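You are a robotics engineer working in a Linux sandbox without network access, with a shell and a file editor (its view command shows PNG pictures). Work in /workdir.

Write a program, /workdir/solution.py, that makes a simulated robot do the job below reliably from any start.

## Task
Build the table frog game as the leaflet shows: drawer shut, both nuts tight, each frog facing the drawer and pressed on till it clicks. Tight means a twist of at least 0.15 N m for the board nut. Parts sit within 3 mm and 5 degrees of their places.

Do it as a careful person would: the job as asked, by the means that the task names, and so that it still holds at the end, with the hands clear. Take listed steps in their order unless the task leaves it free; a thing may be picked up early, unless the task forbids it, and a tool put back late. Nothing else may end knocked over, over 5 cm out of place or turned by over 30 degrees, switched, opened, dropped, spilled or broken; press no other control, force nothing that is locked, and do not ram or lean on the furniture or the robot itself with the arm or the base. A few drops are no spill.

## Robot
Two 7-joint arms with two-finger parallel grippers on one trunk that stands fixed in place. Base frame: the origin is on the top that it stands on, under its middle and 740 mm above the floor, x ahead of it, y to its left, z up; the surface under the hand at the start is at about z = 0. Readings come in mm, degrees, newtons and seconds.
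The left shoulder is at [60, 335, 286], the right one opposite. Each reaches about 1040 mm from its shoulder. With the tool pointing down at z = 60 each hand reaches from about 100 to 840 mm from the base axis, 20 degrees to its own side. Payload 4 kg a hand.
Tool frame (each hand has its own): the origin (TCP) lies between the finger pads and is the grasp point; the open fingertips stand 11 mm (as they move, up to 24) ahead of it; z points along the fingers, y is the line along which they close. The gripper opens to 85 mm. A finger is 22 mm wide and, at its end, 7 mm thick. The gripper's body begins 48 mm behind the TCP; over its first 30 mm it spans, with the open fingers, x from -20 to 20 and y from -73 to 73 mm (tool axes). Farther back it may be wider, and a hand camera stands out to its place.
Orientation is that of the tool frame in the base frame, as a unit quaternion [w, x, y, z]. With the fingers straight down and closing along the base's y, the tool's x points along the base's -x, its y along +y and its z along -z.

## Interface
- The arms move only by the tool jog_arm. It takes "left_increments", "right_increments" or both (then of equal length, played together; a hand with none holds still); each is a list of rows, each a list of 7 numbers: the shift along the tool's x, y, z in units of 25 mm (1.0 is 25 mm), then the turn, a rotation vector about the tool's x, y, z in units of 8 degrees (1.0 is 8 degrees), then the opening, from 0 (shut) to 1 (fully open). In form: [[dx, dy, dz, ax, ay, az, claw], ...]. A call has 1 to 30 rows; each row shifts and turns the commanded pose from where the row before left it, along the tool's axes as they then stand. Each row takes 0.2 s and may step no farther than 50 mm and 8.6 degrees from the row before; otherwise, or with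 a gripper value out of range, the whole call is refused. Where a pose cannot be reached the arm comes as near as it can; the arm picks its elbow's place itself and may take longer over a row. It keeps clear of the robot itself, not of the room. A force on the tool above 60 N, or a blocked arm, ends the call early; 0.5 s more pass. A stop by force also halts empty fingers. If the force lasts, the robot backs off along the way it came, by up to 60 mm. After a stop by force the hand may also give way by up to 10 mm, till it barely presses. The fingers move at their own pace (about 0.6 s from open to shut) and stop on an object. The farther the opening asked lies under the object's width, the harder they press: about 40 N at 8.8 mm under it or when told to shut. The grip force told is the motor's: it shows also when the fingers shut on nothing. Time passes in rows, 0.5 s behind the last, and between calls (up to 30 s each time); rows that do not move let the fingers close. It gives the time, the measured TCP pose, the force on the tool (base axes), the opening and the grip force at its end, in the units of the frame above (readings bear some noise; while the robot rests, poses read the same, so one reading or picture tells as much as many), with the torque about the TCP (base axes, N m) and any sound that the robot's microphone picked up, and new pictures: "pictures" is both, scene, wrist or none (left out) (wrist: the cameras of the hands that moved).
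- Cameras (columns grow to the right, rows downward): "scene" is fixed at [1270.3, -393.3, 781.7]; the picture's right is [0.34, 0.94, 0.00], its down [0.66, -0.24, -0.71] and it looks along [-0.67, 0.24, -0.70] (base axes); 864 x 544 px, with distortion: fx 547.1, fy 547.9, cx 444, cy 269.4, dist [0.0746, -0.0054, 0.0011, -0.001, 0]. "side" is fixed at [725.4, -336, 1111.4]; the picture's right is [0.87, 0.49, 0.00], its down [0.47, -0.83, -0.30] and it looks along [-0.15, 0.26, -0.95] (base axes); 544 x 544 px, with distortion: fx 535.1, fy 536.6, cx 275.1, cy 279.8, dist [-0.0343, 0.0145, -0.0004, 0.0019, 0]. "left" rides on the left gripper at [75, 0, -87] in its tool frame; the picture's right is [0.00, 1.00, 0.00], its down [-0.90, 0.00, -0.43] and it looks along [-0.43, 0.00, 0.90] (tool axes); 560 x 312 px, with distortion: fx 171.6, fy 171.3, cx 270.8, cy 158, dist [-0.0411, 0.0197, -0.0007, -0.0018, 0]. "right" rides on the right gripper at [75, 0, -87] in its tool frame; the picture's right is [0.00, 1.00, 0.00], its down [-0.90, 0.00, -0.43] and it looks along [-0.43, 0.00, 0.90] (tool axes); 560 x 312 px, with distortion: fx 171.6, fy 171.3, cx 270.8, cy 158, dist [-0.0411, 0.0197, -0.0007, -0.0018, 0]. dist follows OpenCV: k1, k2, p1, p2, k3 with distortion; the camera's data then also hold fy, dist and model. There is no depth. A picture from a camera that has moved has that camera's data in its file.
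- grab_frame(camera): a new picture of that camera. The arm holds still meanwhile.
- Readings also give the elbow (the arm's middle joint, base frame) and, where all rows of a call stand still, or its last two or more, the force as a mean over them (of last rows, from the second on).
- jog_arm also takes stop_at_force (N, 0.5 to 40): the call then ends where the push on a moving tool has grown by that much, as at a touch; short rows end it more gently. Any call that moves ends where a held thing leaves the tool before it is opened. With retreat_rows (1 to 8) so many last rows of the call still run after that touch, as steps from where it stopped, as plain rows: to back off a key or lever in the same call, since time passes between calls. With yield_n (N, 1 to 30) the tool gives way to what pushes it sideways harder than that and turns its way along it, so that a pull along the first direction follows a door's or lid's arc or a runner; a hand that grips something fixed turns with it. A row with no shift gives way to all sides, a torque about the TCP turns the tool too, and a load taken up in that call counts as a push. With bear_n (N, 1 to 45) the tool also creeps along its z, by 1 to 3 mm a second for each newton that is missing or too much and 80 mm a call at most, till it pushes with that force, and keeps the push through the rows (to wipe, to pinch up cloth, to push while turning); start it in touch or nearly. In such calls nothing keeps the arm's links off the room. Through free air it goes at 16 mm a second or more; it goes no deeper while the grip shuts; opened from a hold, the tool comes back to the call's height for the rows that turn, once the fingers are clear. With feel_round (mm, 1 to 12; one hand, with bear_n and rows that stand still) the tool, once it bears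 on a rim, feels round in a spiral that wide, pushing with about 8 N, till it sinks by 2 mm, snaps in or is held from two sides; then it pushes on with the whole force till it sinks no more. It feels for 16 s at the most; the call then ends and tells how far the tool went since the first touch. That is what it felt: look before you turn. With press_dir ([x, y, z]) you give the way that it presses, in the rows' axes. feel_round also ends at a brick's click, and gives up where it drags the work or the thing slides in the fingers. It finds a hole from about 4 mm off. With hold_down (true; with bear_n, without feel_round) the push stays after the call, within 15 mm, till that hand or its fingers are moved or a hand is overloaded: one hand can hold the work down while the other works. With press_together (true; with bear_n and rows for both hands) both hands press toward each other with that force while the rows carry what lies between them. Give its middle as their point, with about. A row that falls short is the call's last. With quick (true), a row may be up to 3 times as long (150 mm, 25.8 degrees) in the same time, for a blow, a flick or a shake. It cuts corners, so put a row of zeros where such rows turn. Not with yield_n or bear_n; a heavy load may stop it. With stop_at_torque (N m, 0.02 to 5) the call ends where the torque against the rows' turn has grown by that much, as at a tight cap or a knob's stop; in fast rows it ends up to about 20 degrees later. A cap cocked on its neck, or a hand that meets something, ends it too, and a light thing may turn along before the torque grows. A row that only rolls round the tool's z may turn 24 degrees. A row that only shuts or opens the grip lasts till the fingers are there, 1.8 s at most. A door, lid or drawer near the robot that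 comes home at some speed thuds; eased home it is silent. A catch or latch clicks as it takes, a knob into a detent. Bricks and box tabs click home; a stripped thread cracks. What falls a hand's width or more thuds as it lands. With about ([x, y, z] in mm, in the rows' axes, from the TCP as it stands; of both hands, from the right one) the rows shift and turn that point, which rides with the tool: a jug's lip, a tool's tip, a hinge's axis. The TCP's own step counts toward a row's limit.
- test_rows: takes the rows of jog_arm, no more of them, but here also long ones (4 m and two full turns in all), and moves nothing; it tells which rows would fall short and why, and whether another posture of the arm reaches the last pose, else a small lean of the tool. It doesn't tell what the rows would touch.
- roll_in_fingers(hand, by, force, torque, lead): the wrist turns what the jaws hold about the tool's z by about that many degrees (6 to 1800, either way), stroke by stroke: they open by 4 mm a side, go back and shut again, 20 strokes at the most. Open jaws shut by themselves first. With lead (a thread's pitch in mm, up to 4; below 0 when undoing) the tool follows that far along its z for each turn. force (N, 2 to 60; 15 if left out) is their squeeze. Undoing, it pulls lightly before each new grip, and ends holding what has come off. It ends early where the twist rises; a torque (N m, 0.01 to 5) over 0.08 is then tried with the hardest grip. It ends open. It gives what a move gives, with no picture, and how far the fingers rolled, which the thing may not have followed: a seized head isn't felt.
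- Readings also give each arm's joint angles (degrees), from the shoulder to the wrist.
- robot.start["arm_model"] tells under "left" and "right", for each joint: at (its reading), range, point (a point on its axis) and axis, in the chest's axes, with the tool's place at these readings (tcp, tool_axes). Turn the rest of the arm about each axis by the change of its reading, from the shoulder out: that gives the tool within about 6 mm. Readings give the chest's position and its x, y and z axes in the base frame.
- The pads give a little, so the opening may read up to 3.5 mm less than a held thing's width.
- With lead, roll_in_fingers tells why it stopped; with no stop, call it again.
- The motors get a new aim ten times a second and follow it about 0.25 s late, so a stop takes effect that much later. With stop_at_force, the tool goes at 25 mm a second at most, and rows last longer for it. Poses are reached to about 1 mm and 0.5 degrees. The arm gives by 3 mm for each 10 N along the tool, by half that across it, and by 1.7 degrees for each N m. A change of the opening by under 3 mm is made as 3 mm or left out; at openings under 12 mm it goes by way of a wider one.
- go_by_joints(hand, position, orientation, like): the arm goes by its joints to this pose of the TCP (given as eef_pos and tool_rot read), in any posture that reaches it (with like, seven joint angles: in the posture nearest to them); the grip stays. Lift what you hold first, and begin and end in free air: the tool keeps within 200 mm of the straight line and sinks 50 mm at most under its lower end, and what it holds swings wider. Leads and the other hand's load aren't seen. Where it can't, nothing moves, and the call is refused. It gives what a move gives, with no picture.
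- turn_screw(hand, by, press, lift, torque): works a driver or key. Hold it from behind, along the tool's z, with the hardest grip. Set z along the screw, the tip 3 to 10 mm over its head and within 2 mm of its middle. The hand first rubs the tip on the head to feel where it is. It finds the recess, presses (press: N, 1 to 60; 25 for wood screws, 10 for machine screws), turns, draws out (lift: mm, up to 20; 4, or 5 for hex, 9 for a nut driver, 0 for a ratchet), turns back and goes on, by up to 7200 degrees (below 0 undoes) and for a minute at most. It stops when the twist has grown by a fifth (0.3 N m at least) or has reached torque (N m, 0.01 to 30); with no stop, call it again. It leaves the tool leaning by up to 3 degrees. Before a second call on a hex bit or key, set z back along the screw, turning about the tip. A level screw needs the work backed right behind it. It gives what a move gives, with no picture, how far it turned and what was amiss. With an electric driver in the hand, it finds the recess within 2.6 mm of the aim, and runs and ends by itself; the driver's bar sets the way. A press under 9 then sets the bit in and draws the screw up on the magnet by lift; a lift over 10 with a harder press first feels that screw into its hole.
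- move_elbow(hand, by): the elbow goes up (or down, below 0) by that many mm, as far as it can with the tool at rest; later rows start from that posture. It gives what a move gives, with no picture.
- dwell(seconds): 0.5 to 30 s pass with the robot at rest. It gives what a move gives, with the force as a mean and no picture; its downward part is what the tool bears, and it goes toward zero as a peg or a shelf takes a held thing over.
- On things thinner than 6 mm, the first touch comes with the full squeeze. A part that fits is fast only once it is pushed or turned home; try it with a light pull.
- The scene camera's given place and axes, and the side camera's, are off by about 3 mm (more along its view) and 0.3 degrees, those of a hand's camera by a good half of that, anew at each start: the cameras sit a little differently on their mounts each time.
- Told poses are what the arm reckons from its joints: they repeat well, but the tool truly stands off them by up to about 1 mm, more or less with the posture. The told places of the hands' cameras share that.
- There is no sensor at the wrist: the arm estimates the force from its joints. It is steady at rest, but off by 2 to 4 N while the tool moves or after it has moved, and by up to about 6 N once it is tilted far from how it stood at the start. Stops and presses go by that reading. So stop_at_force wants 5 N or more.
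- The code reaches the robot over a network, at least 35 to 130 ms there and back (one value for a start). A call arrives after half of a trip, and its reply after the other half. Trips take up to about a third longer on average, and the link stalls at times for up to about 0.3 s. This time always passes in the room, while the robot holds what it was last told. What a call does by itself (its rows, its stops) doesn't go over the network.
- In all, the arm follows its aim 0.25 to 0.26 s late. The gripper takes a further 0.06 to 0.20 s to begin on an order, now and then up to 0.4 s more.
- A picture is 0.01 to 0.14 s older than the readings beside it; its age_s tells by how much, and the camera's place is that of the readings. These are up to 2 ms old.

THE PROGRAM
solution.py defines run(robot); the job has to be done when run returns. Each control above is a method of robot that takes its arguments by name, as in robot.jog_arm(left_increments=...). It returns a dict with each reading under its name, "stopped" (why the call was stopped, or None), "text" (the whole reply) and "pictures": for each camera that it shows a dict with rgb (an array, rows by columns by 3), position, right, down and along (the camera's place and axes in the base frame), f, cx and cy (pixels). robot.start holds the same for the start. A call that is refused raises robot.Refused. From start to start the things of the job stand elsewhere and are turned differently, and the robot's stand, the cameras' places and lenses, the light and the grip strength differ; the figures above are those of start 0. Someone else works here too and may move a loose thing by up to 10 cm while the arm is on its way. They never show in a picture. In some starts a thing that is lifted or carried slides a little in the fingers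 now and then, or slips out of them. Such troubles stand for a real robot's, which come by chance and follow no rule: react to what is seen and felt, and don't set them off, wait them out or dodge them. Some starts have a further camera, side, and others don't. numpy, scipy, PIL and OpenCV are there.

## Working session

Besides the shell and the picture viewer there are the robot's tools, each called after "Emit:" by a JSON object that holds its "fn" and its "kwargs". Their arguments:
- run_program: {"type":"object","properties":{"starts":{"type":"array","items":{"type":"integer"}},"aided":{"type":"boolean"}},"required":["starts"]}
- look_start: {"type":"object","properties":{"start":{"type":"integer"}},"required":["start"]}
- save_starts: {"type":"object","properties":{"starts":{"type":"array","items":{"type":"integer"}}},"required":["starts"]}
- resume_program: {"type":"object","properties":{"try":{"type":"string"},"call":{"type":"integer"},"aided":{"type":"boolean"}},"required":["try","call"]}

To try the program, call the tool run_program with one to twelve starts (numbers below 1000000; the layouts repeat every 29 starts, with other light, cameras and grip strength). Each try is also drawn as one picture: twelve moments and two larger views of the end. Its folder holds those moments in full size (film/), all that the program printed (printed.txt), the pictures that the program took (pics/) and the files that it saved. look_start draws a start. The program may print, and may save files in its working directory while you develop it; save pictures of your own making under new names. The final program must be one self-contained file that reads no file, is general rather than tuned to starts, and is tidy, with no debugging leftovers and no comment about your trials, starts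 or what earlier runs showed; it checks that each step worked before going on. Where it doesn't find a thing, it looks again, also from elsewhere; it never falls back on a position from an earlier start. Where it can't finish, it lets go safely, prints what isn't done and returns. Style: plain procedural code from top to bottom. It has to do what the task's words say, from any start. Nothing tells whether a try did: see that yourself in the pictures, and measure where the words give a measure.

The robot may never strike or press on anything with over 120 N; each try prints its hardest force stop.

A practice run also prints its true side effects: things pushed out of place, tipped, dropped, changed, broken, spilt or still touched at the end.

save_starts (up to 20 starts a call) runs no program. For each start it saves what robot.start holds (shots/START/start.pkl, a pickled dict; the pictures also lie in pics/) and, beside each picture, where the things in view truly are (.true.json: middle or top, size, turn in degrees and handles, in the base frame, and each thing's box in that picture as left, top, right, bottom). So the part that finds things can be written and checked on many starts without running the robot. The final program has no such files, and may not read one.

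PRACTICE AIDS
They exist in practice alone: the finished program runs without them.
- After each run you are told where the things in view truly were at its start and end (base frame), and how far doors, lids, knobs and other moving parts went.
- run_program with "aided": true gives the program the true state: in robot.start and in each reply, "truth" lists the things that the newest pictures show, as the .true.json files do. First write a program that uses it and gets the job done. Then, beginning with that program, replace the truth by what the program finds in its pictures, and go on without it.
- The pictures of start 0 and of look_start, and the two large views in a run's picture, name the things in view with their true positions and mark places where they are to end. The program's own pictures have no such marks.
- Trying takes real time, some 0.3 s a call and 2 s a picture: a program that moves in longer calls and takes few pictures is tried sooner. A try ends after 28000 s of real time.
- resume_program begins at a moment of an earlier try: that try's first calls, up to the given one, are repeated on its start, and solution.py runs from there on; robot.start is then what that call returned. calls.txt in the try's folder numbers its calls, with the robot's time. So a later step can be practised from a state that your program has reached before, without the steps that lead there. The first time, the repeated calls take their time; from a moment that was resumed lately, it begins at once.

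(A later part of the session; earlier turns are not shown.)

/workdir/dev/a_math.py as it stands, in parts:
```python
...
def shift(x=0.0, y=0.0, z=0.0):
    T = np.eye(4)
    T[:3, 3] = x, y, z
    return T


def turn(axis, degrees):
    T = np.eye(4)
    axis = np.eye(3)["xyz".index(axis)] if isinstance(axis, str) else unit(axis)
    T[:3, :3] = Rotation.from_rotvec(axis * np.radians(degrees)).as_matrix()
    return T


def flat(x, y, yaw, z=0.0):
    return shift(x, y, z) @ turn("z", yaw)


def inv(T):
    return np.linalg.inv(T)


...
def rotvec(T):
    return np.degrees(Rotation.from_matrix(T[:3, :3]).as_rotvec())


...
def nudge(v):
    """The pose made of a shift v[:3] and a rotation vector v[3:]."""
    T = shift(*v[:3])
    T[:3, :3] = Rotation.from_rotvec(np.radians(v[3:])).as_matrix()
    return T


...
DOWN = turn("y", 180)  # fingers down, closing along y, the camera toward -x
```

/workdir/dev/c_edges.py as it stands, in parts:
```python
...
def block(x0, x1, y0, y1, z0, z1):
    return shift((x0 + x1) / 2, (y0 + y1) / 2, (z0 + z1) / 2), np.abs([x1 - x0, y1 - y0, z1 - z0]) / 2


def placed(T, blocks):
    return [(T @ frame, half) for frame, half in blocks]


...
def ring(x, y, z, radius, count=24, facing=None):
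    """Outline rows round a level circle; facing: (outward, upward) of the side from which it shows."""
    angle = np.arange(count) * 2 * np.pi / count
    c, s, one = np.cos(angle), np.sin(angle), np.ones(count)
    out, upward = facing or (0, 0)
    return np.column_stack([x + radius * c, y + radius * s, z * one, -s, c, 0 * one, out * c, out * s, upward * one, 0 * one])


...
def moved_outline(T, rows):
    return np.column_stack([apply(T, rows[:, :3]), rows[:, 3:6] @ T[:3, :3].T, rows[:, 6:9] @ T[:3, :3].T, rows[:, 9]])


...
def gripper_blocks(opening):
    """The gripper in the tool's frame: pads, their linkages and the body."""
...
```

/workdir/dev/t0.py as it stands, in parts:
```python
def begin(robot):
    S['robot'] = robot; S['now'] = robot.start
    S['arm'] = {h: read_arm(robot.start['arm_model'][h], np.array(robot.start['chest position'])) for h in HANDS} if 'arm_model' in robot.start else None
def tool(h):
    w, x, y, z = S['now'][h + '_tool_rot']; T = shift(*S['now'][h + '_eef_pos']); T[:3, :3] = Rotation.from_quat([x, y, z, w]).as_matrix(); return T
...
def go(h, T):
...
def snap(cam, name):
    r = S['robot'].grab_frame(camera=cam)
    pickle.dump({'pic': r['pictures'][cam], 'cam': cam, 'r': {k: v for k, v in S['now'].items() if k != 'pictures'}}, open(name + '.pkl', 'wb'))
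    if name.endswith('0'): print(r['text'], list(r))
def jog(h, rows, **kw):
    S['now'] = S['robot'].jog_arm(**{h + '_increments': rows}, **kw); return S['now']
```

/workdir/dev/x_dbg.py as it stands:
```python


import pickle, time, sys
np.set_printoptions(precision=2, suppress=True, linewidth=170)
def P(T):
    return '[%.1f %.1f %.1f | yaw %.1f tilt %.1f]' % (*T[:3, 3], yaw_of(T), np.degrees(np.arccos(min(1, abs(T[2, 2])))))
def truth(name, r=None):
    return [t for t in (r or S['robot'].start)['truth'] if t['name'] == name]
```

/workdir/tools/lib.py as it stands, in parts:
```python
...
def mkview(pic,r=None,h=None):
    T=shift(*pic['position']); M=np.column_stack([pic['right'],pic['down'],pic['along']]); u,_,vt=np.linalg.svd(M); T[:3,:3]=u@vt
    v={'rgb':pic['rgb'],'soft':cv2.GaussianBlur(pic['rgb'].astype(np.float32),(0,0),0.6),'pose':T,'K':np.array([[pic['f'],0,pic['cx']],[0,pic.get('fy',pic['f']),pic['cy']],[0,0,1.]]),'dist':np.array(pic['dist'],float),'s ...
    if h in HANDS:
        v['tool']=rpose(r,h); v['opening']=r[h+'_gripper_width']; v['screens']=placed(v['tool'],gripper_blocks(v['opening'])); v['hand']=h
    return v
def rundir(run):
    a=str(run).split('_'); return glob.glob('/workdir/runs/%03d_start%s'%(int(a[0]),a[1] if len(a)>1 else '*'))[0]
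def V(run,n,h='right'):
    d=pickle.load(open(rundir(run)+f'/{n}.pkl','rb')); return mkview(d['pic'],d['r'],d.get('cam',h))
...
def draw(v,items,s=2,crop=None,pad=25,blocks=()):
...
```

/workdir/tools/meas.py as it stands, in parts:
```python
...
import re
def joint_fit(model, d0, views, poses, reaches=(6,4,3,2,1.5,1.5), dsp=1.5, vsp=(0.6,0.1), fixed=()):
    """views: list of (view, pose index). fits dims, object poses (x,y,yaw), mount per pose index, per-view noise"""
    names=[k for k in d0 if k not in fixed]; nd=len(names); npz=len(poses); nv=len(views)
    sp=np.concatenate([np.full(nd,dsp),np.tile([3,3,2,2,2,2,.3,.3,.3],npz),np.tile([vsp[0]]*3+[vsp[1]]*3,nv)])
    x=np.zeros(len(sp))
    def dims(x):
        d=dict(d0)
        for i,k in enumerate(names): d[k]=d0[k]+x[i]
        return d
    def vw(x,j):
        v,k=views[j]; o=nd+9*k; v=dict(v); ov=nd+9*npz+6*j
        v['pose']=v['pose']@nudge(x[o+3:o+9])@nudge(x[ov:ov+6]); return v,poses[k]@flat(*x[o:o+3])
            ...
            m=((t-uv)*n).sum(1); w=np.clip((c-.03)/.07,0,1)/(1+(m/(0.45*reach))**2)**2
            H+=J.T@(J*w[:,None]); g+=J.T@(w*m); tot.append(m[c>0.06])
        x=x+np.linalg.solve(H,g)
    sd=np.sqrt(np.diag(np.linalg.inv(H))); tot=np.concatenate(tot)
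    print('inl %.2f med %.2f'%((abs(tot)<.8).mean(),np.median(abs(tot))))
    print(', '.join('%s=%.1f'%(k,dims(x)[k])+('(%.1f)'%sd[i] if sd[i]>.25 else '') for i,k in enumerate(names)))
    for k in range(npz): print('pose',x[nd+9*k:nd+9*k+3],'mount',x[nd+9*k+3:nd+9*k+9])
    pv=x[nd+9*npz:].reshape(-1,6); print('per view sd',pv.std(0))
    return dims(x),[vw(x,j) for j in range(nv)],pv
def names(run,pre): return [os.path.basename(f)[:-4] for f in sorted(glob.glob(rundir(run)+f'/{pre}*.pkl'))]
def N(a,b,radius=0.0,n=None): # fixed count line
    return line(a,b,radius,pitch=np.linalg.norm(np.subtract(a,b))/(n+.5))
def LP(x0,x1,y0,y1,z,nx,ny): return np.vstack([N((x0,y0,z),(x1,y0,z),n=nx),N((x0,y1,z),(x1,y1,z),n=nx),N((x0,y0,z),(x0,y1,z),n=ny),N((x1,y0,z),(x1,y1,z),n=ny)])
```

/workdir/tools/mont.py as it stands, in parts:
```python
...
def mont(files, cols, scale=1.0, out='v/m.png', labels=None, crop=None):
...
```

View /workdir/v/m.png

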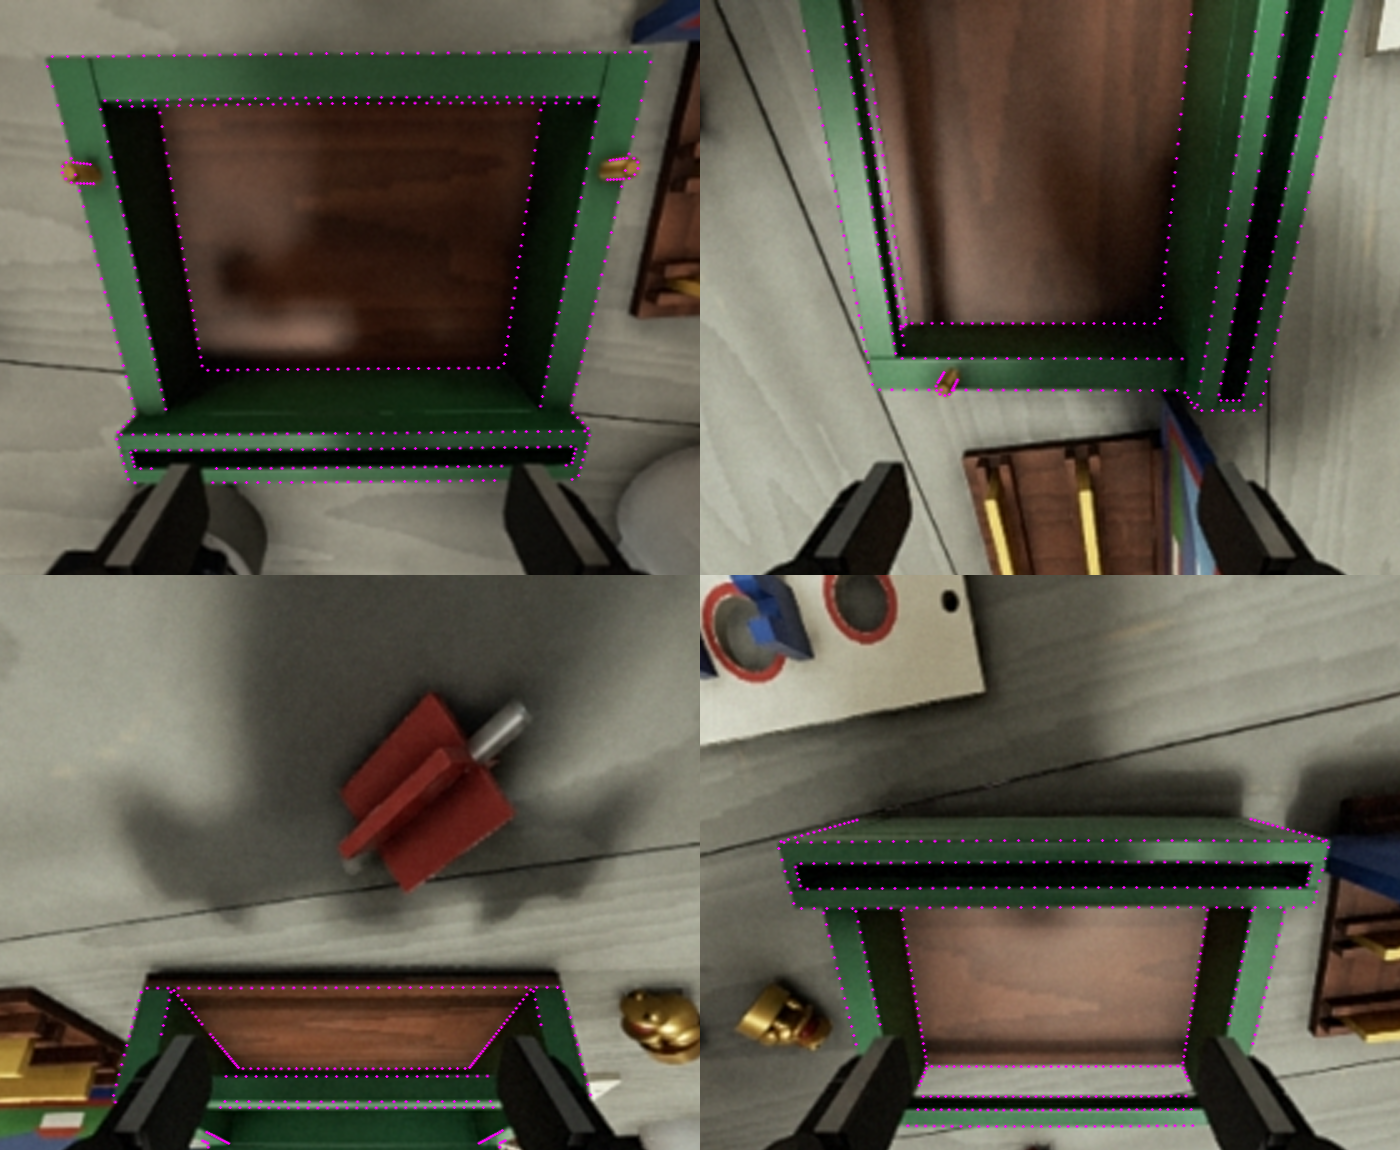

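```bash
cd /workdir; sed -i 's/def joint_fit(model, d0, views, poses, /def joint_fit(model, d0, views, poses, msp=1., /; s/np.tile(\[3,3,2,2,2,2,.3,.3,.3\],npz)/np.tile([3,3,2]+[2*msp]*3+[.3*msp]*3,npz)/; s/return dims(x),\[vw(x,j) for j in range(nv)\],pv/return dims(x),[vw(x,j) for j in range(nv)],[x[nd+9*k+3:nd+9*k+9] for k in range(npz)]/; s/vsp=(0.6,0.1)/vsp=(0.25,0.06)/' tools/meas.py
cat > /tmp/m2.py <<'E'
exec(open('/tmp/m1.py').read().split("d0=dict")[0])
d0=dict(W=95,D=75,H=62,RY=51,WI=81,FI=-63,FZ=12,RZ=52,BI=51,SX=88,SY=-42,SH=76,SR=3,RH=80,GX=90.5,G0=58.5,G1=67.5)
def V4(n):
    v=mkview(pickle.load(open(rundir(4)+f'/{n}.pkl','rb'))['pic']); T=v['pose']@inv(MOUNT); v['screens']=placed(T,gripper_blocks(85)); return v
MOUNT=shift(75,0,-87); MOUNT[:3,:3]=np.array([[0,1,0],[-.9023,0,-.4311],[-.4311,0,.9023]]).T
views=[(V('6_9',n),0) for n in names('6_9','cab')]+[(V('6_17',n),1) for n in names('6_17','cab')]+[(V4(n),2) for n in names(4,'cab')]
d,vs,M=joint_fit(cab,d0,views,[flat(189,-89,96),flat(415,-108,-12),flat(471,63,19)],fixed=('RH',))
pickle.dump(M,open('/tmp/M.pkl','wb'))
def C(v,k): v['pose']=v['pose']@nudge(M[k]); return v
def brd(d):
    globals().update(d); o=[LP(-W,W,-D,D,T,40,28),LP(-W,W,-D,D,0,40,28),ring(0,MY,T,MR),ring(0,MY,T,MI)]; b=[block(-W,W,-D,D,0,T)]
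    for s in (-1,1):
        o+=[ring(s*HX,HY,T,HR,12),ring(s*RX,RY,T,RO),ring(s*RX,RY,T,RI),LP(s*F0,s*F1,FA,FB,FH,4,4),LP(s*F0,s*F1,FC,FD,FH,4,4)]+[N((s*x,y,T),(s*x,y,FH),n=8) for x in (F0,F1) for y in (FA,FD)]+[N((s*x,FB,FL),(s*x,FC,FL),n=4) for x in (F0,F1)]
        b+=[block(s*F0,s*F1,FA,FB,T,FH),block(s*F0,s*F1,FC,FD,T,FH),block(s*F0,s*F1,FA,FD,T,FL)]
    for x in (-PX,0,PX): o+=[N((x,PY,T+1),(x,PY,PH-1),PR,n=4),ring(x,PY,PH,PR,10,(-1,0))]
    return {'outline':np.vstack(o),'blocks':b}
d0=dict(W=95,D=62.5,T=8,MY=-28,MR=17,MI=13,HX=88,HY=-30.5,HR=3.5,RX=52,RY=-25,RO=15,RI=11,F0=19,F1=26,FA=-40,FB=-32,FC=-24,FD=-16,FH=37,FL=28,PX=60,PY=31.5,PH=16,PR=2.5)
views=[(C(V('6_9',n),0),0) for n in names('6_9','brd')]+[(C(V('6_17',n),1),1) for n in names('6_17','brd')]+[(C(V4(n),2),2) for n in names(4,'brd')]
ps=[flat(366,170,99),flat(320,91,-3),flat(212,103,-12)]
d,vs,_=joint_fit(brd,d0,views,ps,msp=.05); d,vs,_=joint_fit(brd,d,views,ps,msp=.05,reaches=(2,1.5,1.5))
ims=[draw(v,[(brd(d),T_)],2.5,crop=(130,0,410,230)) for v,T_ in (vs[2],vs[6])]
def drw(d):
    globals().update(d); o=[LP(-RW,RW,R0,R1,RH,40,3),N((-RW,R0,0),(RW,R0,0),n=40),N((-W,B,H),(W,B,H),n=40),LP(-WI,WI,FI,BI,H,36,24),N((0,K0,KZ),(0,K1,KZ),KR,n=4)]
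    b=[block(-RW,RW,R0,R1,0,RH),block(-W,W,R1,FI,0,H),block(-W,W,BI,B,0,H),block(-W,W,R1,B,0,FZ)]
    o+=[LP(-WI,WI,FI,BI,FZ,30,20)]
    for s in (-1,1):
        o+=[N((s*W,R1,H),(s*W,B,H),n=30),N((s*RW,R0,0),(s*RW,R0,RH),n=8),N((s*W,B,0),(s*W,B,H),n=8)]; b+=[block(s*WI,s*W,R1,B,0,H)]
        for x0,x1 in ((A0,A1),(A2,A3)):
            for y0,y1 in ((FI,FI+RL),(BI,BI-RL)):
                o+=[N((s*x0,y0,AH),(s*x0,y1,AH),n=3),N((s*x1,y0,AH),(s*x1,y1,AH),n=3),N((s*x0,y1,AH),(s*x1,y1,AH),n=2),N((s*x0,y1,FZ),(s*x0,y1,AH),n=5),N((s*x1,y1,FZ),(s*x1,y1,AH),n=5)]; b+=[block(s*x0,s*x1,y0,y1,0,AH)]
    return {'outline':np.vstack(o),'blocks':b}
d0=dict(RW=88,R0=-58,R1=-50,RH=38,W=80,B=76,H=34,WI=73,FI=-35,BI=69,K0=-76,K1=-66,KZ=19,KR=8,FZ=5,A0=18,A1=22,A2=29,A3=33,AH=30,RL=7)
views=[(C(V('6_9',n),0),0) for n in names('6_9','drw')]
d,vs,_=joint_fit(drw,d0,views,[flat(339,-512,145)],msp=.05,fixed=('B',),reaches=(4,3,2,1.5));d,vs,_=joint_fit(drw,d,views,[flat(339,-512,145)],msp=.05,fixed=('B',),reaches=(3,2,1.5,1.5))
ims+=[draw(v,[(drw(d),T_)],2.5,crop=(130,0,410,230)) for v,T_ in (vs[2],vs[5])]
mont(ims,2,1,'/workdir/v/m.png')
E
python3 /tmp/m2.py
```

```text
inl 0.94 med 0.16
W=94.8, D=74.8, H=62.0, RY=51.2, WI=81.2, FI=-63.2, FZ=11.7, RZ=51.9, BI=51.2, SX=87.9, SY=-42.0, SH=75.9, SR=2.9, GX=90.6, G0=58.6, G1=67.6
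pose [ 1.24 -0.4   0.43] mount [-1.23 -0.98  0.18 -0.11  0.08 -0.21]
pose [0.21 0.91 0.46] mount [-0.55 -1.14 -4.54 -0.19  0.02 -0.28]
pose [-1.31 -0.21 -0.01] mount [ 0.55  0.5  -0.58  0.03  0.04  0.15]
per view sd [0.12 0.09 0.08 0.03 0.03 0.02]
inl 0.95 med 0.15
W=95.4, D=62.7, T=7.8, MY=-27.6, MR=16.8, MI=12.5, HX=88.3, HY=-29.6, HR=3.4, RX=52.2, RY=-23.6, RO=14.8, RI=10.5, F0=18.1, F1=26.0, FA=-39.5, FB=-33.0, FC=-23.5, FD=-15.7, FH=36.8, FL=25.9, PX=60.2, PY=32.6, PH=15.0, PR=2.9
pose [ 1.59 -0.73  0.04] mount [ 0.03 -0.13  0.    0.01  0.   -0.  ]
pose [-0.1   1.35 -0.12] mount [ 0.02  0.01 -0.01  0.   -0.   -0.  ]
pose [-0.38 -0.38 -0.32] mount [-0.01 -0.06 -0.01  0.    0.    0.  ]
per view sd [0.11 0.14 0.12 0.02 0.02 0.01]
inl 0.95 med 0.15
W=95.4, D=62.7, T=7.8, MY=-27.6, MR=16.8, MI=12.5, HX=88.3, HY=-29.6, HR=3.4, RX=52.2, RY=-23.6, RO=14.8, RI=10.5, F0=18.1, F1=26.0, FA=-39.5, FB=-33.0, FC=-23.5, FD=-15.7, FH=36.8, FL=25.8, PX=60.2, PY=32.6, PH=14.9, PR=2.9
pose [ 1.57 -0.73  0.03] mount [ 0.04 -0.13  0.01  0.01  0.   -0.  ]
pose [-0.1   1.35 -0.12] mount [ 0.01  0.01 -0.    0.   -0.   -0.  ]
pose [-0.37 -0.38 -0.32] mount [-0.01 -0.06 -0.01  0.    0.    0.  ]
per view sd [0.11 0.14 0.12 0.02 0.02 0.01]
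inl 0.95 med 0.16
RW=87.9, R0=-58.0, R1=-49.9, RH=37.5, W=80.0, H=35.4, WI=73.4, FI=-35.3, BI=69.3, K0=-76.0(1.5), K1=-66.0(1.5), KZ=19.3(1.0), KR=8.7, FZ=5.2(0.3), A0=18.5, A1=22.6, A2=29.6, A3=33.5, AH=33.4(0.3), RL=6.1
pose [-0.35 -0.21  0.45] mount [ 0.11 -0.13 -0.01  0.01  0.01  0.  ]
per view sd [0.14 0.12 0.13 0.02 0.03 0.02]
inl 0.95 med 0.16
RW=87.9, R0=-57.9, R1=-49.8, RH=37.6, W=80.0, H=35.5, WI=73.3, FI=-35.2, BI=69.3, K0=-76.0(1.5), K1=-66.0(1.5), KZ=19.5(1.0), KR=8.7, FZ=5.3(0.3), A0=18.5, A1=22.6, A2=29.6, A3=33.5, AH=33.6(0.3), RL=6.1
pose [-0.35 -0.26  0.45] mount [ 0.11 -0.11 -0.02  0.    0.01  0.  ]
per view sd [0.14 0.12 0.13 0.03 0.03 0.02]
```

View /workdir/v/m.png

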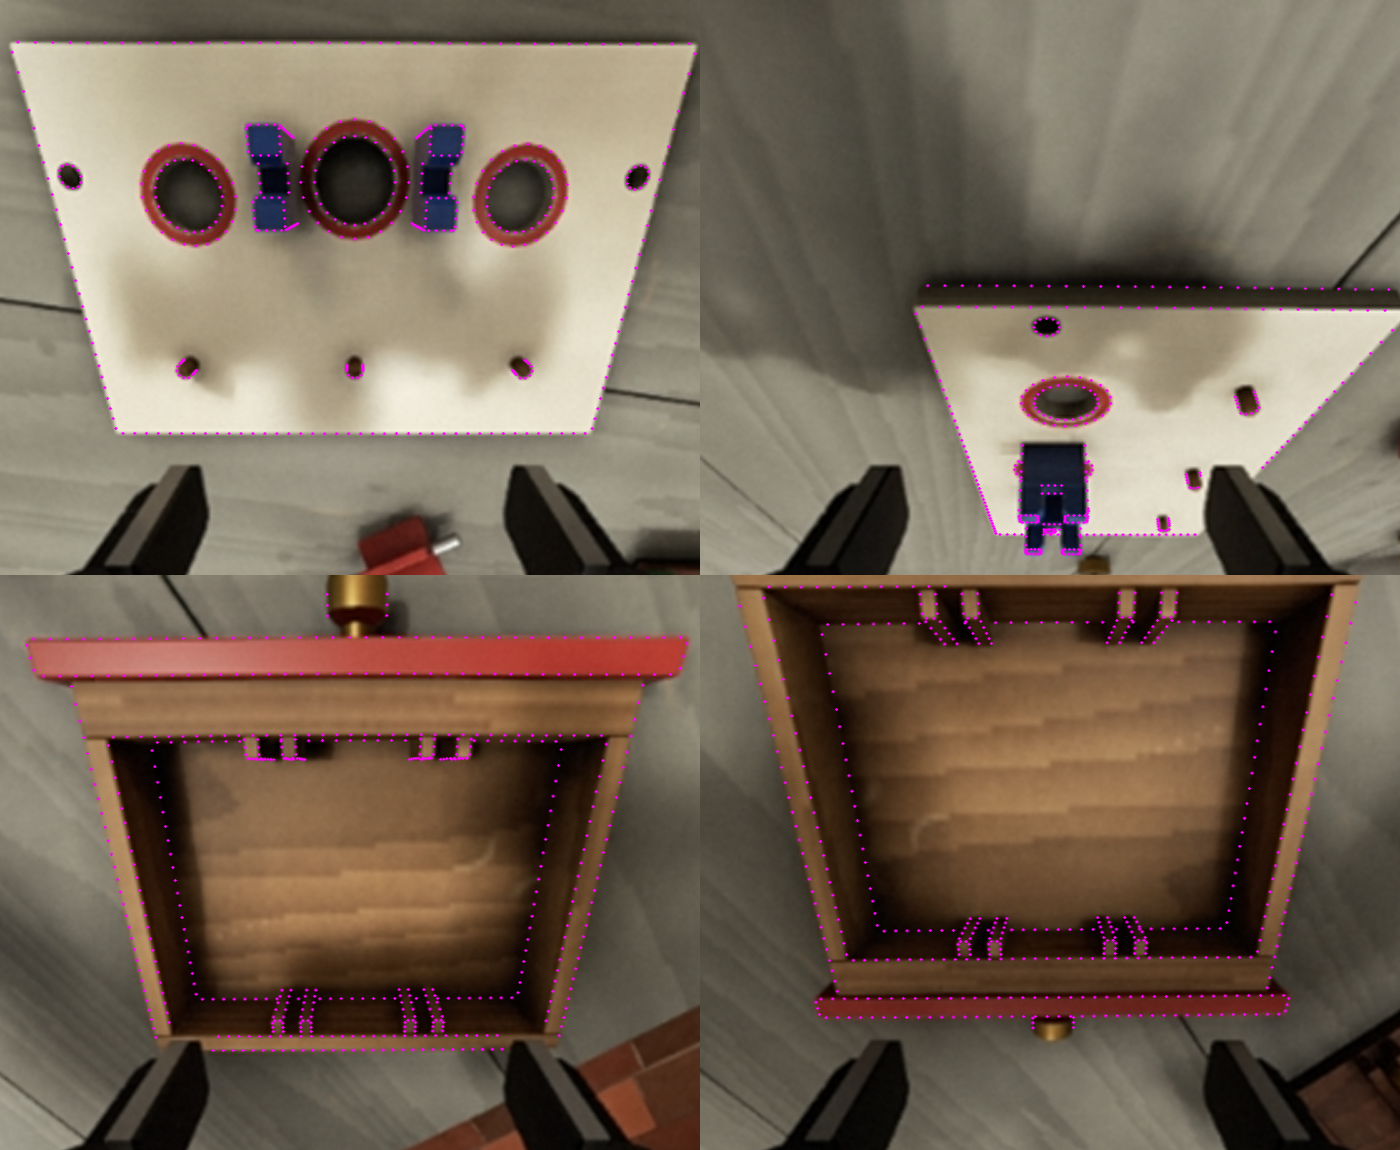

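```bash
cd /workdir
cat > /tmp/m3.py <<'E'
exec(open('/tmp/m2.py').read().split("views=[(V(")[0])
M=pickle.load(open('/tmp/M.pkl','rb'))
def C(v,k): v['pose']=v['pose']@nudge(M[k]); return v
def hol(d):
    globals().update(d); o=[LP(-W,W,-D,D,T,20,20),LP(-W,W,-D,D,0,20,20)]; b=[block(-W,W,-D,D,0,T)]
    for y,g in ((-50,G),(0,G),(50,G3)):
        for s in (-1,1):
            o+=[LP(-RW,RW,y+s*g,y+s*(g+RT),RH,20,2)]; b+=[block(-RW,RW,y+s*g,y+s*(g+RT),T,RH)]
    for y in (-50,0): o+=[LP(-DW,DW,y-DT,y+DT,DH,20,2)]+[N((s*DW,y+t*DT,22),(s*DW,y+t*DT,DH),n=4) for s in (1,-1) for t in (1,-1)]; b+=[block(-DW,DW,y-DT,y+DT,T,DH)]
    o+=[LP(-BW,BW,50-BT,50+BT,BH,30,2)]+[N((s*BW,50+t*BT,10),(s*BW,50+t*BT,BH),n=20) for s in (1,-1) for t in (1,-1)]; b+=[block(-BW,BW,50-BT,50+BT,T,BH)]
    o+=[N((-P1,50-BT,PZ1),(P1,50-BT,PZ1),n=20)]+[N((s*P1,50-BT,25),(s*P1,50-BT,PZ1),n=15) for s in (1,-1)]
    return {'outline':np.vstack(o),'blocks':b}
d0=dict(W=60,D=70,T=10,G=4,G3=5,RT=6,RW=60,RH=22,DW=51.5,DT=3,DH=41,BW=90,BT=4,BH=138,P1=84,PZ1=132)
views=[(C(V('6_9',n),0),0) for n in names('6_9','hold')]+[(C(V('6_17',n),1),1) for n in ('hold0','hold5','hold6')]+[(C(V4(n),2),2) for n in ('hold3','hold4','hold5','cab2','cab8')]
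ps=[flat(259,-289,-81),flat(628,-130,-4),flat(687,59,-22)]
d,vs,_=joint_fit(hol,d0,views,ps,msp=.05,reaches=(4,3,2,1.5)); d,vs,_=joint_fit(hol,d,views,ps,msp=.05,reaches=(3,2,1.5,1.5))
ims=[draw(v,[(hol(d),T_)],2.5,crop=(140,0,420,230)) for v,T_ in (vs[1],vs[2],vs[6],vs[9])]
def nut(d):
    globals().update(d); return {'outline':np.vstack([ring(0,0,H,R),ring(0,0,H,RI,12),N((0,0,1),(0,0,H-1),R,n=4),ring(0,0,0,R,24,(1,0))]),'blocks':[]}
views=[(C(V4('sm%d'%i),2),0) for i in (0,1,2)]+[(C(V4('sm%d'%i),2),1) for i in (6,7,8)]
d,vs,_=joint_fit(nut,dict(H=13,R=13,RI=3),views,[flat(308,-33,0),flat(346,-221,0)],msp=.05,reaches=(4,3,2,1.5))
def whl(d):
    globals().update(d); o=[];b=[]
    for a in (45,135):
        T=shift(0,0,Z)@turn('x',a); b+=placed(T,[block(-BL,BL,-BR,BR,-BT,BT)])
        o+=[moved_outline(T,np.vstack([LP(-BL,BL,-BR,BR,z,8,8) for z in (-BT,BT)]))]
    o+=[N((s*(BL+1),0,Z),(s*(AL-1),0,Z),AR,n=5) for s in (1,-1)]+[moved_outline(shift(0,0,Z)@turn('y',90*s),ring(0,0,AL,AR,10,(-1,0))) for s in (1,-1)]
    return {'outline':np.vstack(o),'blocks':b}
views=[(C(V4('sm%d'%i),2),0) for i in (15,16,17)]+[(C(V('6_17','cab5'),1),1)]
d,vs,_=joint_fit(whl,dict(Z=12.5,BL=16,BR=16,BT=2,AL=29,AR=3),views,[flat(561,-141,-63),flat(362,-277,-140)],msp=.05,reaches=(4,3,2,1.5))
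mont(ims,2,1,'/workdir/v/m.png')
mont([draw(v,[(whl(d),T_)],3,crop='auto',pad=10) for v,T_ in vs],4,1,'/tmp/a.png')
a=cv2.imread('/workdir/v/m.png');b=cv2.imread('/tmp/a.png'); b=cv2.resize(b,(a.shape[1],b.shape[0]*a.shape[1]//b.shape[1])); cv2.imwrite('/workdir/v/m.png',np.vstack([a,b]))
E
python3 /tmp/m3.py
```

```text
inl 0.90 med 0.22
W=60.0, D=70.2, T=9.4(0.3), G=3.6, G3=4.9, RT=5.6, RW=60.2, RH=20.9, DW=51.3, DT=3.0, DH=40.5, BW=89.6, BT=3.9, BH=138.1, P1=85.1, PZ1=134.3
pose [-1.35  0.33 -0.01] mount [-0.    0.04 -0.02 -0.01  0.   -0.  ]
pose [ 0.26  0.78 -0.25] mount [-0.    0.01  0.01  0.    0.    0.  ]
pose [ 0.04 -0.16 -0.41] mount [ 0.01 -0.02  0.06  0.    0.    0.  ]
per view sd [0.13 0.07 0.08 0.02 0.03 0.01]
inl 0.91 med 0.22
W=60.1, D=70.2, T=9.4(0.3), G=3.6, G3=4.9, RT=5.6, RW=60.2, RH=20.9, DW=51.3, DT=3.0, DH=40.5, BW=89.7, BT=3.9, BH=138.1, P1=85.1, PZ1=134.3
pose [-1.32  0.32 -0.01] mount [-0.    0.04 -0.02 -0.    0.   -0.  ]
pose [ 0.28  0.78 -0.25] mount [-0.    0.01  0.01  0.    0.    0.  ]
pose [ 0.06 -0.15 -0.4 ] mount [ 0.01 -0.02  0.06  0.    0.    0.  ]
per view sd [0.13 0.07 0.08 0.02 0.03 0.01]
inl 0.87 med 0.16
H=13.6(0.4), R=12.7, RI=3.0
pose [-0.61 -0.46  0.02] mount [-0.02 -0.03 -0.    0.   -0.   -0.  ]
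pose [-0.9   0.19  0.03] mount [-0.01  0.   -0.01 -0.   -0.   -0.  ]
per view sd [0.06 0.06 0.01 0.01 0.01 0.  ]
inl 0.83 med 0.28
Z=13.2(0.6), BL=16.4, BR=15.9, BT=1.9, AL=28.1, AR=2.7
pose [-0.58 -0.48 -0.08] mount [-0.02 -0.01 -0.01  0.   -0.    0.  ]
pose [-0.93  0.49 -0.43] mount [ 0.   -0.01  0.    0.   -0.   -0.  ]
per view sd [0.08 0.06 0.02 0.01 0.01 0.  ]
```

View /workdir/v/m.png

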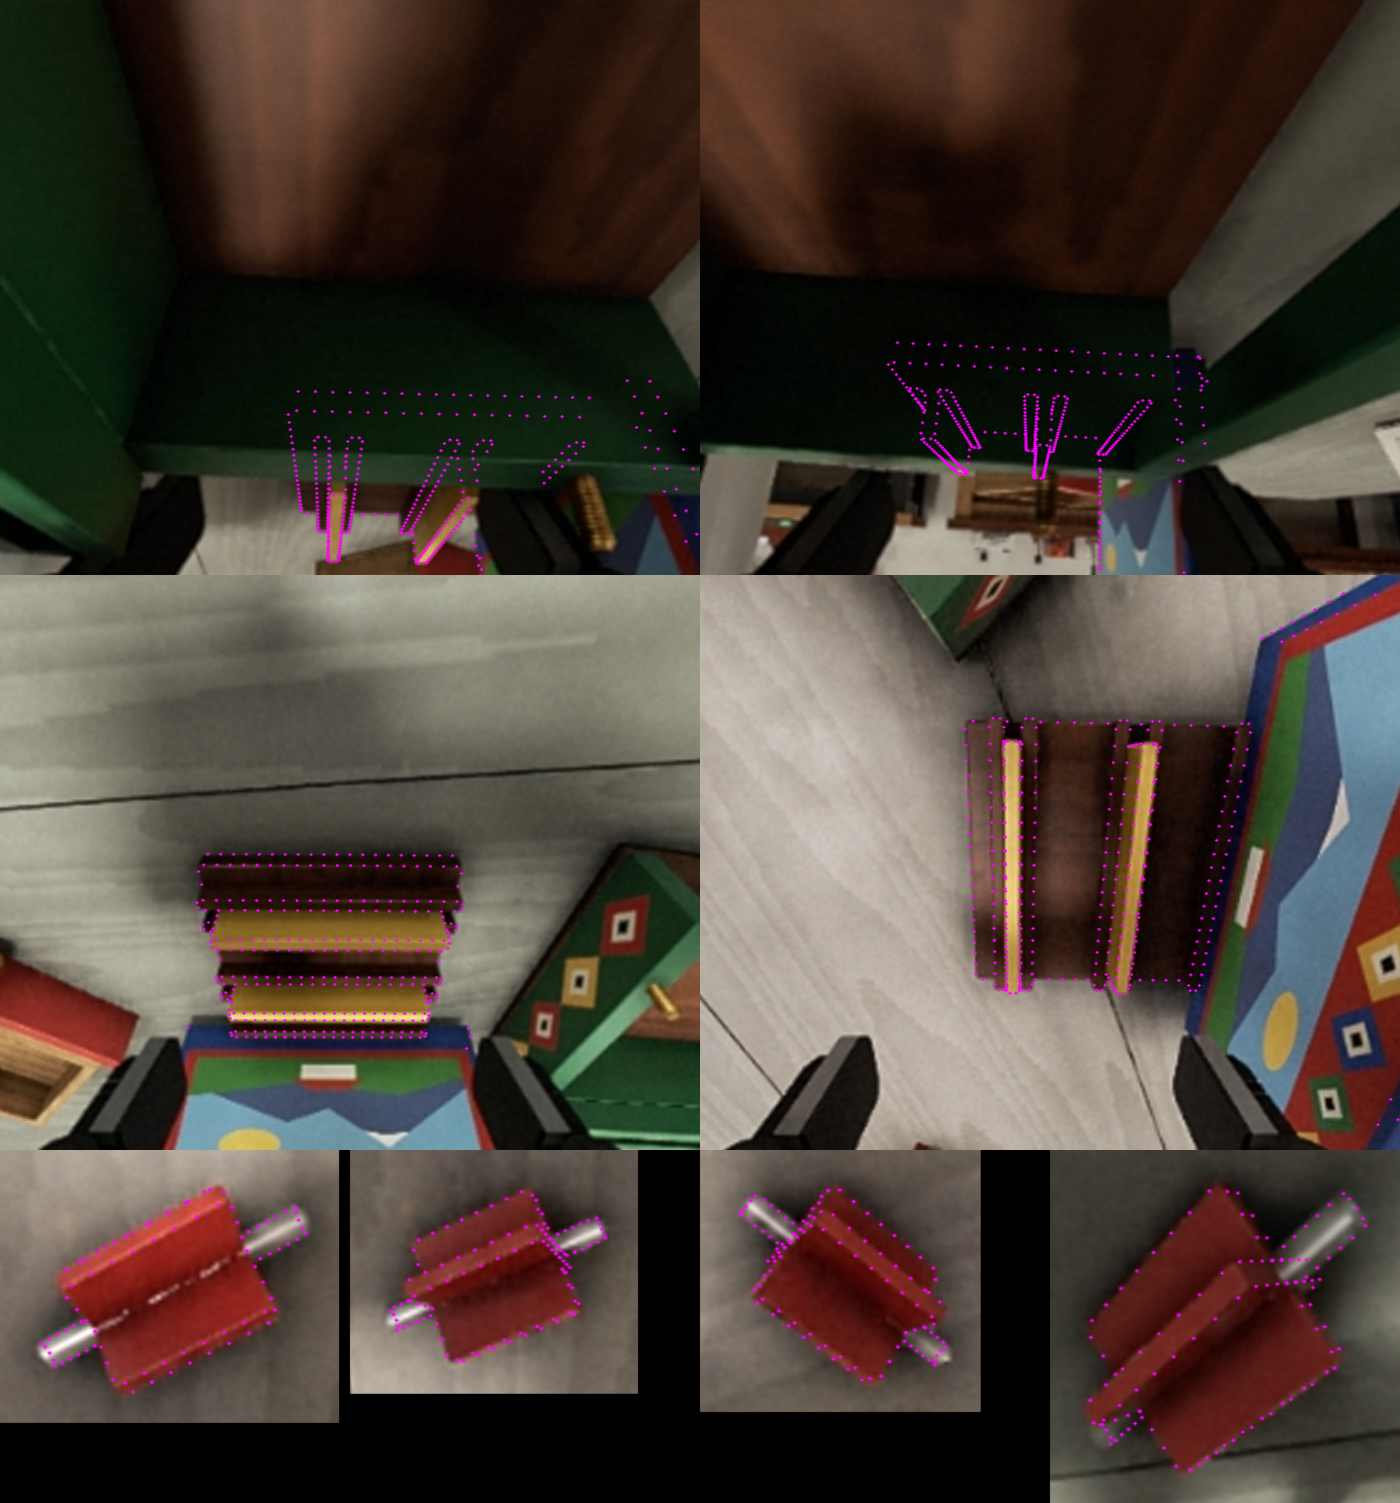

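```bash
cd /workdir
cat dev/a_math.py dev/b_kin.py dev/x_dbg.py dev/t0.py > solution.py; cat >> solution.py <<'E'
MOUNT = shift(75, 0, -87); MOUNT[:3, :3] = np.array([[0, 1, 0], [-.9023, 0, -.4311], [-.4311, 0, .9023]]).T
def ctool(pic):
    T = shift(*pic['position']); u, _, vt = np.linalg.svd(np.column_stack([pic['right'], pic['down'], pic['along']])); T[:3, :3] = u @ vt
    return T @ inv(MOUNT)
def run(robot):
    begin(robot)
    h = 'right'
    A = flat(480, -250, 0, 120) @ DOWN
    go(h, A)
    def st(v, n=1, g=1, **kw):
        nonlocal A
        row = list(np.array(v, float) / [25, 25, 25, 8, 8, 8] / n) + [g]
        r = jog(h, [row] * n, pictures='wrist', **kw)
        for i in range(n): A = A @ nudge(np.array(v, float) / n)
        D = inv(A) @ ctool(r['pictures'][h]); E = inv(A) @ tool(h)
        print('cmd', v, 'cam-aim', D[:3, 3], rotvec(D), 'eef-aim', E[:3, 3], rotvec(E), r[h + '_ft_force'], r['stopped'] or '')
        return r
    st([0] * 6); st([0] * 6)
    for v in ([.3, 0, 0], [.3, 0, 0], [.3, 0, 0], [.3, 0, 0], [-.3, 0, 0], [-.3, 0, 0], [-.3, 0, 0], [0, .5, 0], [0, .5, 0], [0, -.5, 0], [0, -.5, 0], [0, 0, 10], [0, 0, -10], [0, 0, 10], [0, 0, 10], [30, 0, 0], [-30, 0, 0], [0, 30, 0], [0, -30, 0]):
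        st(v + [0, 0, 0])
    for a in (.2, .2, .2, -.2, -.2, -.2): st([0, 0, 0, 0, 0, a])
    # touch the table with shut fingers
    st([0] * 6, 2, 0)
    st([0, 0, 60, 0, 0, 0], 3, 0)
    r = jog(h, [[0, 0, .1, 0, 0, 0, 0]] * 12, stop_at_force=5, pictures='wrist'); print(r['text'], P(ctool(r['pictures'][h])))
    r = jog(h, [[0, 0, 0, 0, 0, 0, 0]] * 3, pictures='wrist'); print(P(ctool(r['pictures'][h])), r['right_ft_force'])
    r = jog(h, [[0, 0, -.2, 0, 0, 0, 0]], pictures='wrist'); print(P(ctool(r['pictures'][h])), r['right_ft_force'])
    r = jog(h, [[0, 0, 0, 0, 0, 0, 0]] * 8, bear_n=5, pictures='wrist'); print(r['text'], P(ctool(r['pictures'][h])), r['right_ft_force'])
    r = jog(h, [[0, 0, -1, 0, 0, 0, 0]] * 8)
    # the gripper, seen from the other hand
    go(h, flat(400, -130, 90, 200) @ DOWN @ turn('y', 0))
    go(h, flat(350, -60, 180, 250) @ DOWN)
    go('left', flat(300, 150, -90, 330) @ DOWN @ turn('y', -60) @ shift(0, 0, -10))
    snap('left', 'gA'); snap('scene', 'gAs'); snap('right', 'gAr')
    go(h, flat(350, -60, 90, 250) @ DOWN)
    snap('left', 'gB'); snap('right', 'gBr')
    jog(h, [[0, 0, 0, 0, 0, 0, .4]] * 3); snap('left', 'gC'); snap('right', 'gCr')
    go('left', flat(200, 350, 0, 450) @ DOWN)
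    t = truth('frog game cabinet')[0]; C = flat(*t['centre'][:2], t['yaw'])
    go(h, C @ flat(0, 63, 0, 130) @ DOWN)
    jog(h, [[0, 0, 0, 0, 0, 0, .55]] * 2)
    r = jog(h, [[0, 0, .6, 0, 0, 0, .55]] * 4 + [[0, 0, 0, 0, 0, 0, .55]] * 2); print(r['right_ft_force'], r['right_torque'])
    r = jog(h, [[0, 0, 0, 0, 0, 0, 0]] * 4); print(r['right_ft_force'], r['right_torque'], r['right_gripper_width'], r['right_grip_force'], r['stopped'])
    r = jog(h, [[0, 0, -.2, 0, 0, 0, 0]] * 4 + [[0, 0, -.8, 0, 0, 0, 0]] * 3 + [[0, 0, 0, 0, 0, 0, 0]] * 4); print(r['text']); snap('right', 'lift')
    r = jog(h, [[0, -1, 0, 0, 0, 0, 0]] * 4 + [[0, 0, 0, 0, 0, 1, 0]] * 5); print(r['right_ft_force'], r['stopped'])
    r = jog(h, [[0, 0, .7, 0, 0, 0, 0]] * 4); r = jog(h, [[0, 0, .1, 0, 0, 0, 0]] * 10, stop_at_force=6); print(r['text'])
    jog(h, [[0, 0, 0, 0, 0, 0, .55]] * 3); jog(h, [[0, 0, -1, 0, 0, 0, .55]] * 4)
E
```

```text
(no output)
```

Emit:
{"fn": "run_program", "kwargs": {"starts": [20], "aided": true}}

```text
start 20: the program ran to its end; ended at 102 s after 59 calls; force stops 0; side effects: none; picture: runs/007_start20/film.png
truly, at the start (base frame, mm): frog game cabinet middle [417.0, -17.0, 40.0], turned 14.0 degrees; lane drawer middle [898.0, -73.0, 19.0], turned -103.0 degrees; lane divider middle [680.0, 4.0, 26.0], turned -27.0 degrees; lane divider middle [703.0, 48.0, 26.0], turned -27.0 degrees; painted backboard middle [726.0, 93.0, 74.0], turned -27.0 degrees; hole board middle [195.0, 42.0, 19.0], turned 0.0 degrees; mill wheel middle [109.0, -76.0, 13.0], turned -66.0 degrees; board nut middle [6.0, -153.0, 7.0], turned -72.0 degrees; board nut middle [169.0, 216.0, 7.0], turned 118.0 degrees; big brass frog middle [237.0, -151.0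, 19.0], turned -39.0 degrees; small brass frog middle [148.0, -273.0, 14.0], turned -60.0 degrees; small brass frog middle [85.0, -171.0, 14.0], turned 173.0 degrees; leaflet middle [435.0, 324.0, 133.0], turned -9.0 degrees; board holder middle [703.0, 48.0, 11.0], turned -27.0 degrees
truly, at the end (base frame, mm): frog game cabinet middle [398.0, -108.0, 40.0], turned -27.0 degrees; lane drawer middle [898.0, -73.0, 19.0], turned -103.0 degrees; lane divider middle [680.0, 4.0, 26.0], turned -27.0 degrees; lane divider middle [703.0, 48.0, 26.0], turned -27.0 degrees; painted backboard middle [726.0, 93.0, 74.0], turned -27.0 degrees; hole board middle [195.0, 42.0, 19.0], turned 0.0 degrees; mill wheel middle [109.0, -76.0, 13.0], turned -66.0 degrees; board nut middle [6.0, -153.0, 7.0], turned -72.0 degrees; board nut middle [169.0, 216.0, 7.0], turned 118.0 degrees; big brass frog middle [237.0, -151.0, 19.0], turned -39.0 degrees; small brass frog middle [148.0, -273.0, 14.0], turned -60.0 degrees; small brass frog middle [85.0, -171.0, 14.0], turned 173.0 degrees; board holder middle [703.0, 48.0, 11.0], turned -27.0 degrees; leaflet middle [435.0, 324.0, 133.0], turned -9.0 degrees
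 80.4, 9.1, 81.9, 142.9]
left_elbow: [199.9, 312.1, 681.9]
right_eef_pos: [480.3, -250.0, 23.1]
right_tool_rot: [-0.001, 0.001, 1.0, 0.001]
right_ft_force: [1.4, 1.6, 4.8]
right_mean force: [1.23, 1.75, 4.1]
right_torque: [-0.32, 0.44, 0.32]
right_gripper_width: 0.0
right_grip_force: 34.1
right_joint angles: [-4.8, 43.2, -22.5, 109.4, 28.5, 33.0, 143.4]
right_elbow: [345.0, -360.2, 594.1]
right joints allow a turn about the tool's z of: [360.0, -70.0]
chest position: [-0.1, 0.0, 285.7]
chest axes: [[1.0, 0.0, 0.0001], [0.0, 1.0, 0.0], [-0.0001, 0.0, 1.0]] [479.7 -251.0 22.2 | yaw 179.9 tilt 0.1] [1.4, 1.6, 4.8]
[2.0, -0.7, -0.2] [0.13, 0.36, 0.12]
[1.2, 1.7, 0.4] [-0.19, 0.31, -0.29] 24.1 44.4 None
t: 92.5
left_eef_pos: [199.9, 349.9, 449.9]
left_tool_rot: [0.001, 0.0, 1.0, 0.0]
left_ft_force: [-0.1, 0.0, 0.0]
left_mean force: [-0.18, 0.02, 0.08]
left_torque: [-0.11, -0.23, -0.05]
left_gripper_width: 85.3
left_grip_force: 0.0
left_joint angles: [-72.9, -28.7, -24.1, 96.2, 167.9, -109.8, 47.3]
left_elbow: [-5.9, 136.2, 654.1]
right_eef_pos: [401.6, 44.7, 149.7]
right_tool_rot: [0.0, -0.121, 0.993, 0.001]
right_ft_force: [1.2, 0.3, -14.5]
right_mean force: [0.92, 0.93, -14.15]
right_torque: [0.53, 0.43, 0.18]
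right_gripper_width: 24.1
right_grip_force: 44.8
right_joint angles: [73.5, 40.4, 44.2, 88.7, 149.5, -63.3, -8.3]
right_elbow: [144.9, -66.9, 602.9]
right joints allow a turn about the tool's z of: [190.0, -200.0]
chest position: [-0.1, 0.0, 285.7]
chest axes: [[1.0, 0.0, -0.0002], [0.0, 1.0, 0.0], [0.0002, 0.0, 1.0]]
[1.0, 0.7, -14.2] None
t: 98.7
left_eef_pos: [199.8, 349.9, 449.9]
left_tool_rot: [0.001, 0.0, 1.0, 0.0]
left_ft_force: [-0.2, 0.0, 0.3]
left_torque: [-0.11, -0.24, -0.05]
left_gripper_width: 85.3
left_grip_force: 0.1
left_joint angles: [-72.9, -28.7, -24.1, 96.2, 167.9, -109.8, 47.3]
left_elbow: [-5.9, 136.2, 654.1]
right_eef_pos: [426.5, -52.3, 70.3]
right_tool_rot: [-0.001, 0.228, 0.974, -0.005]
right_ft_force: [1.4, 2.2, -12.0]
right_torque: [0.04, 0.09, 0.09]
right_gripper_width: 24.1
right_grip_force: 45.1
right_joint angles: [68.1, 45.9, 49.6, 102.8, 137.0, -52.8, -25.6]
right_elbow: [180.9, -49.0, 575.0]
right joints allow a turn about the tool's z of: [170.0, -230.0]
chest position: [-0.1, 0.0, 285.7]
chest axes: [[1.0, 0.0, -0.0002], [0.0, 1.0, 0.0], [0.0002, 0.0, 1.0]]
stopped in row 7 (right hand): the force on the tool changed by as much as was asked; the commanded pose now lies on the row's line, as far along as the tool got
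```

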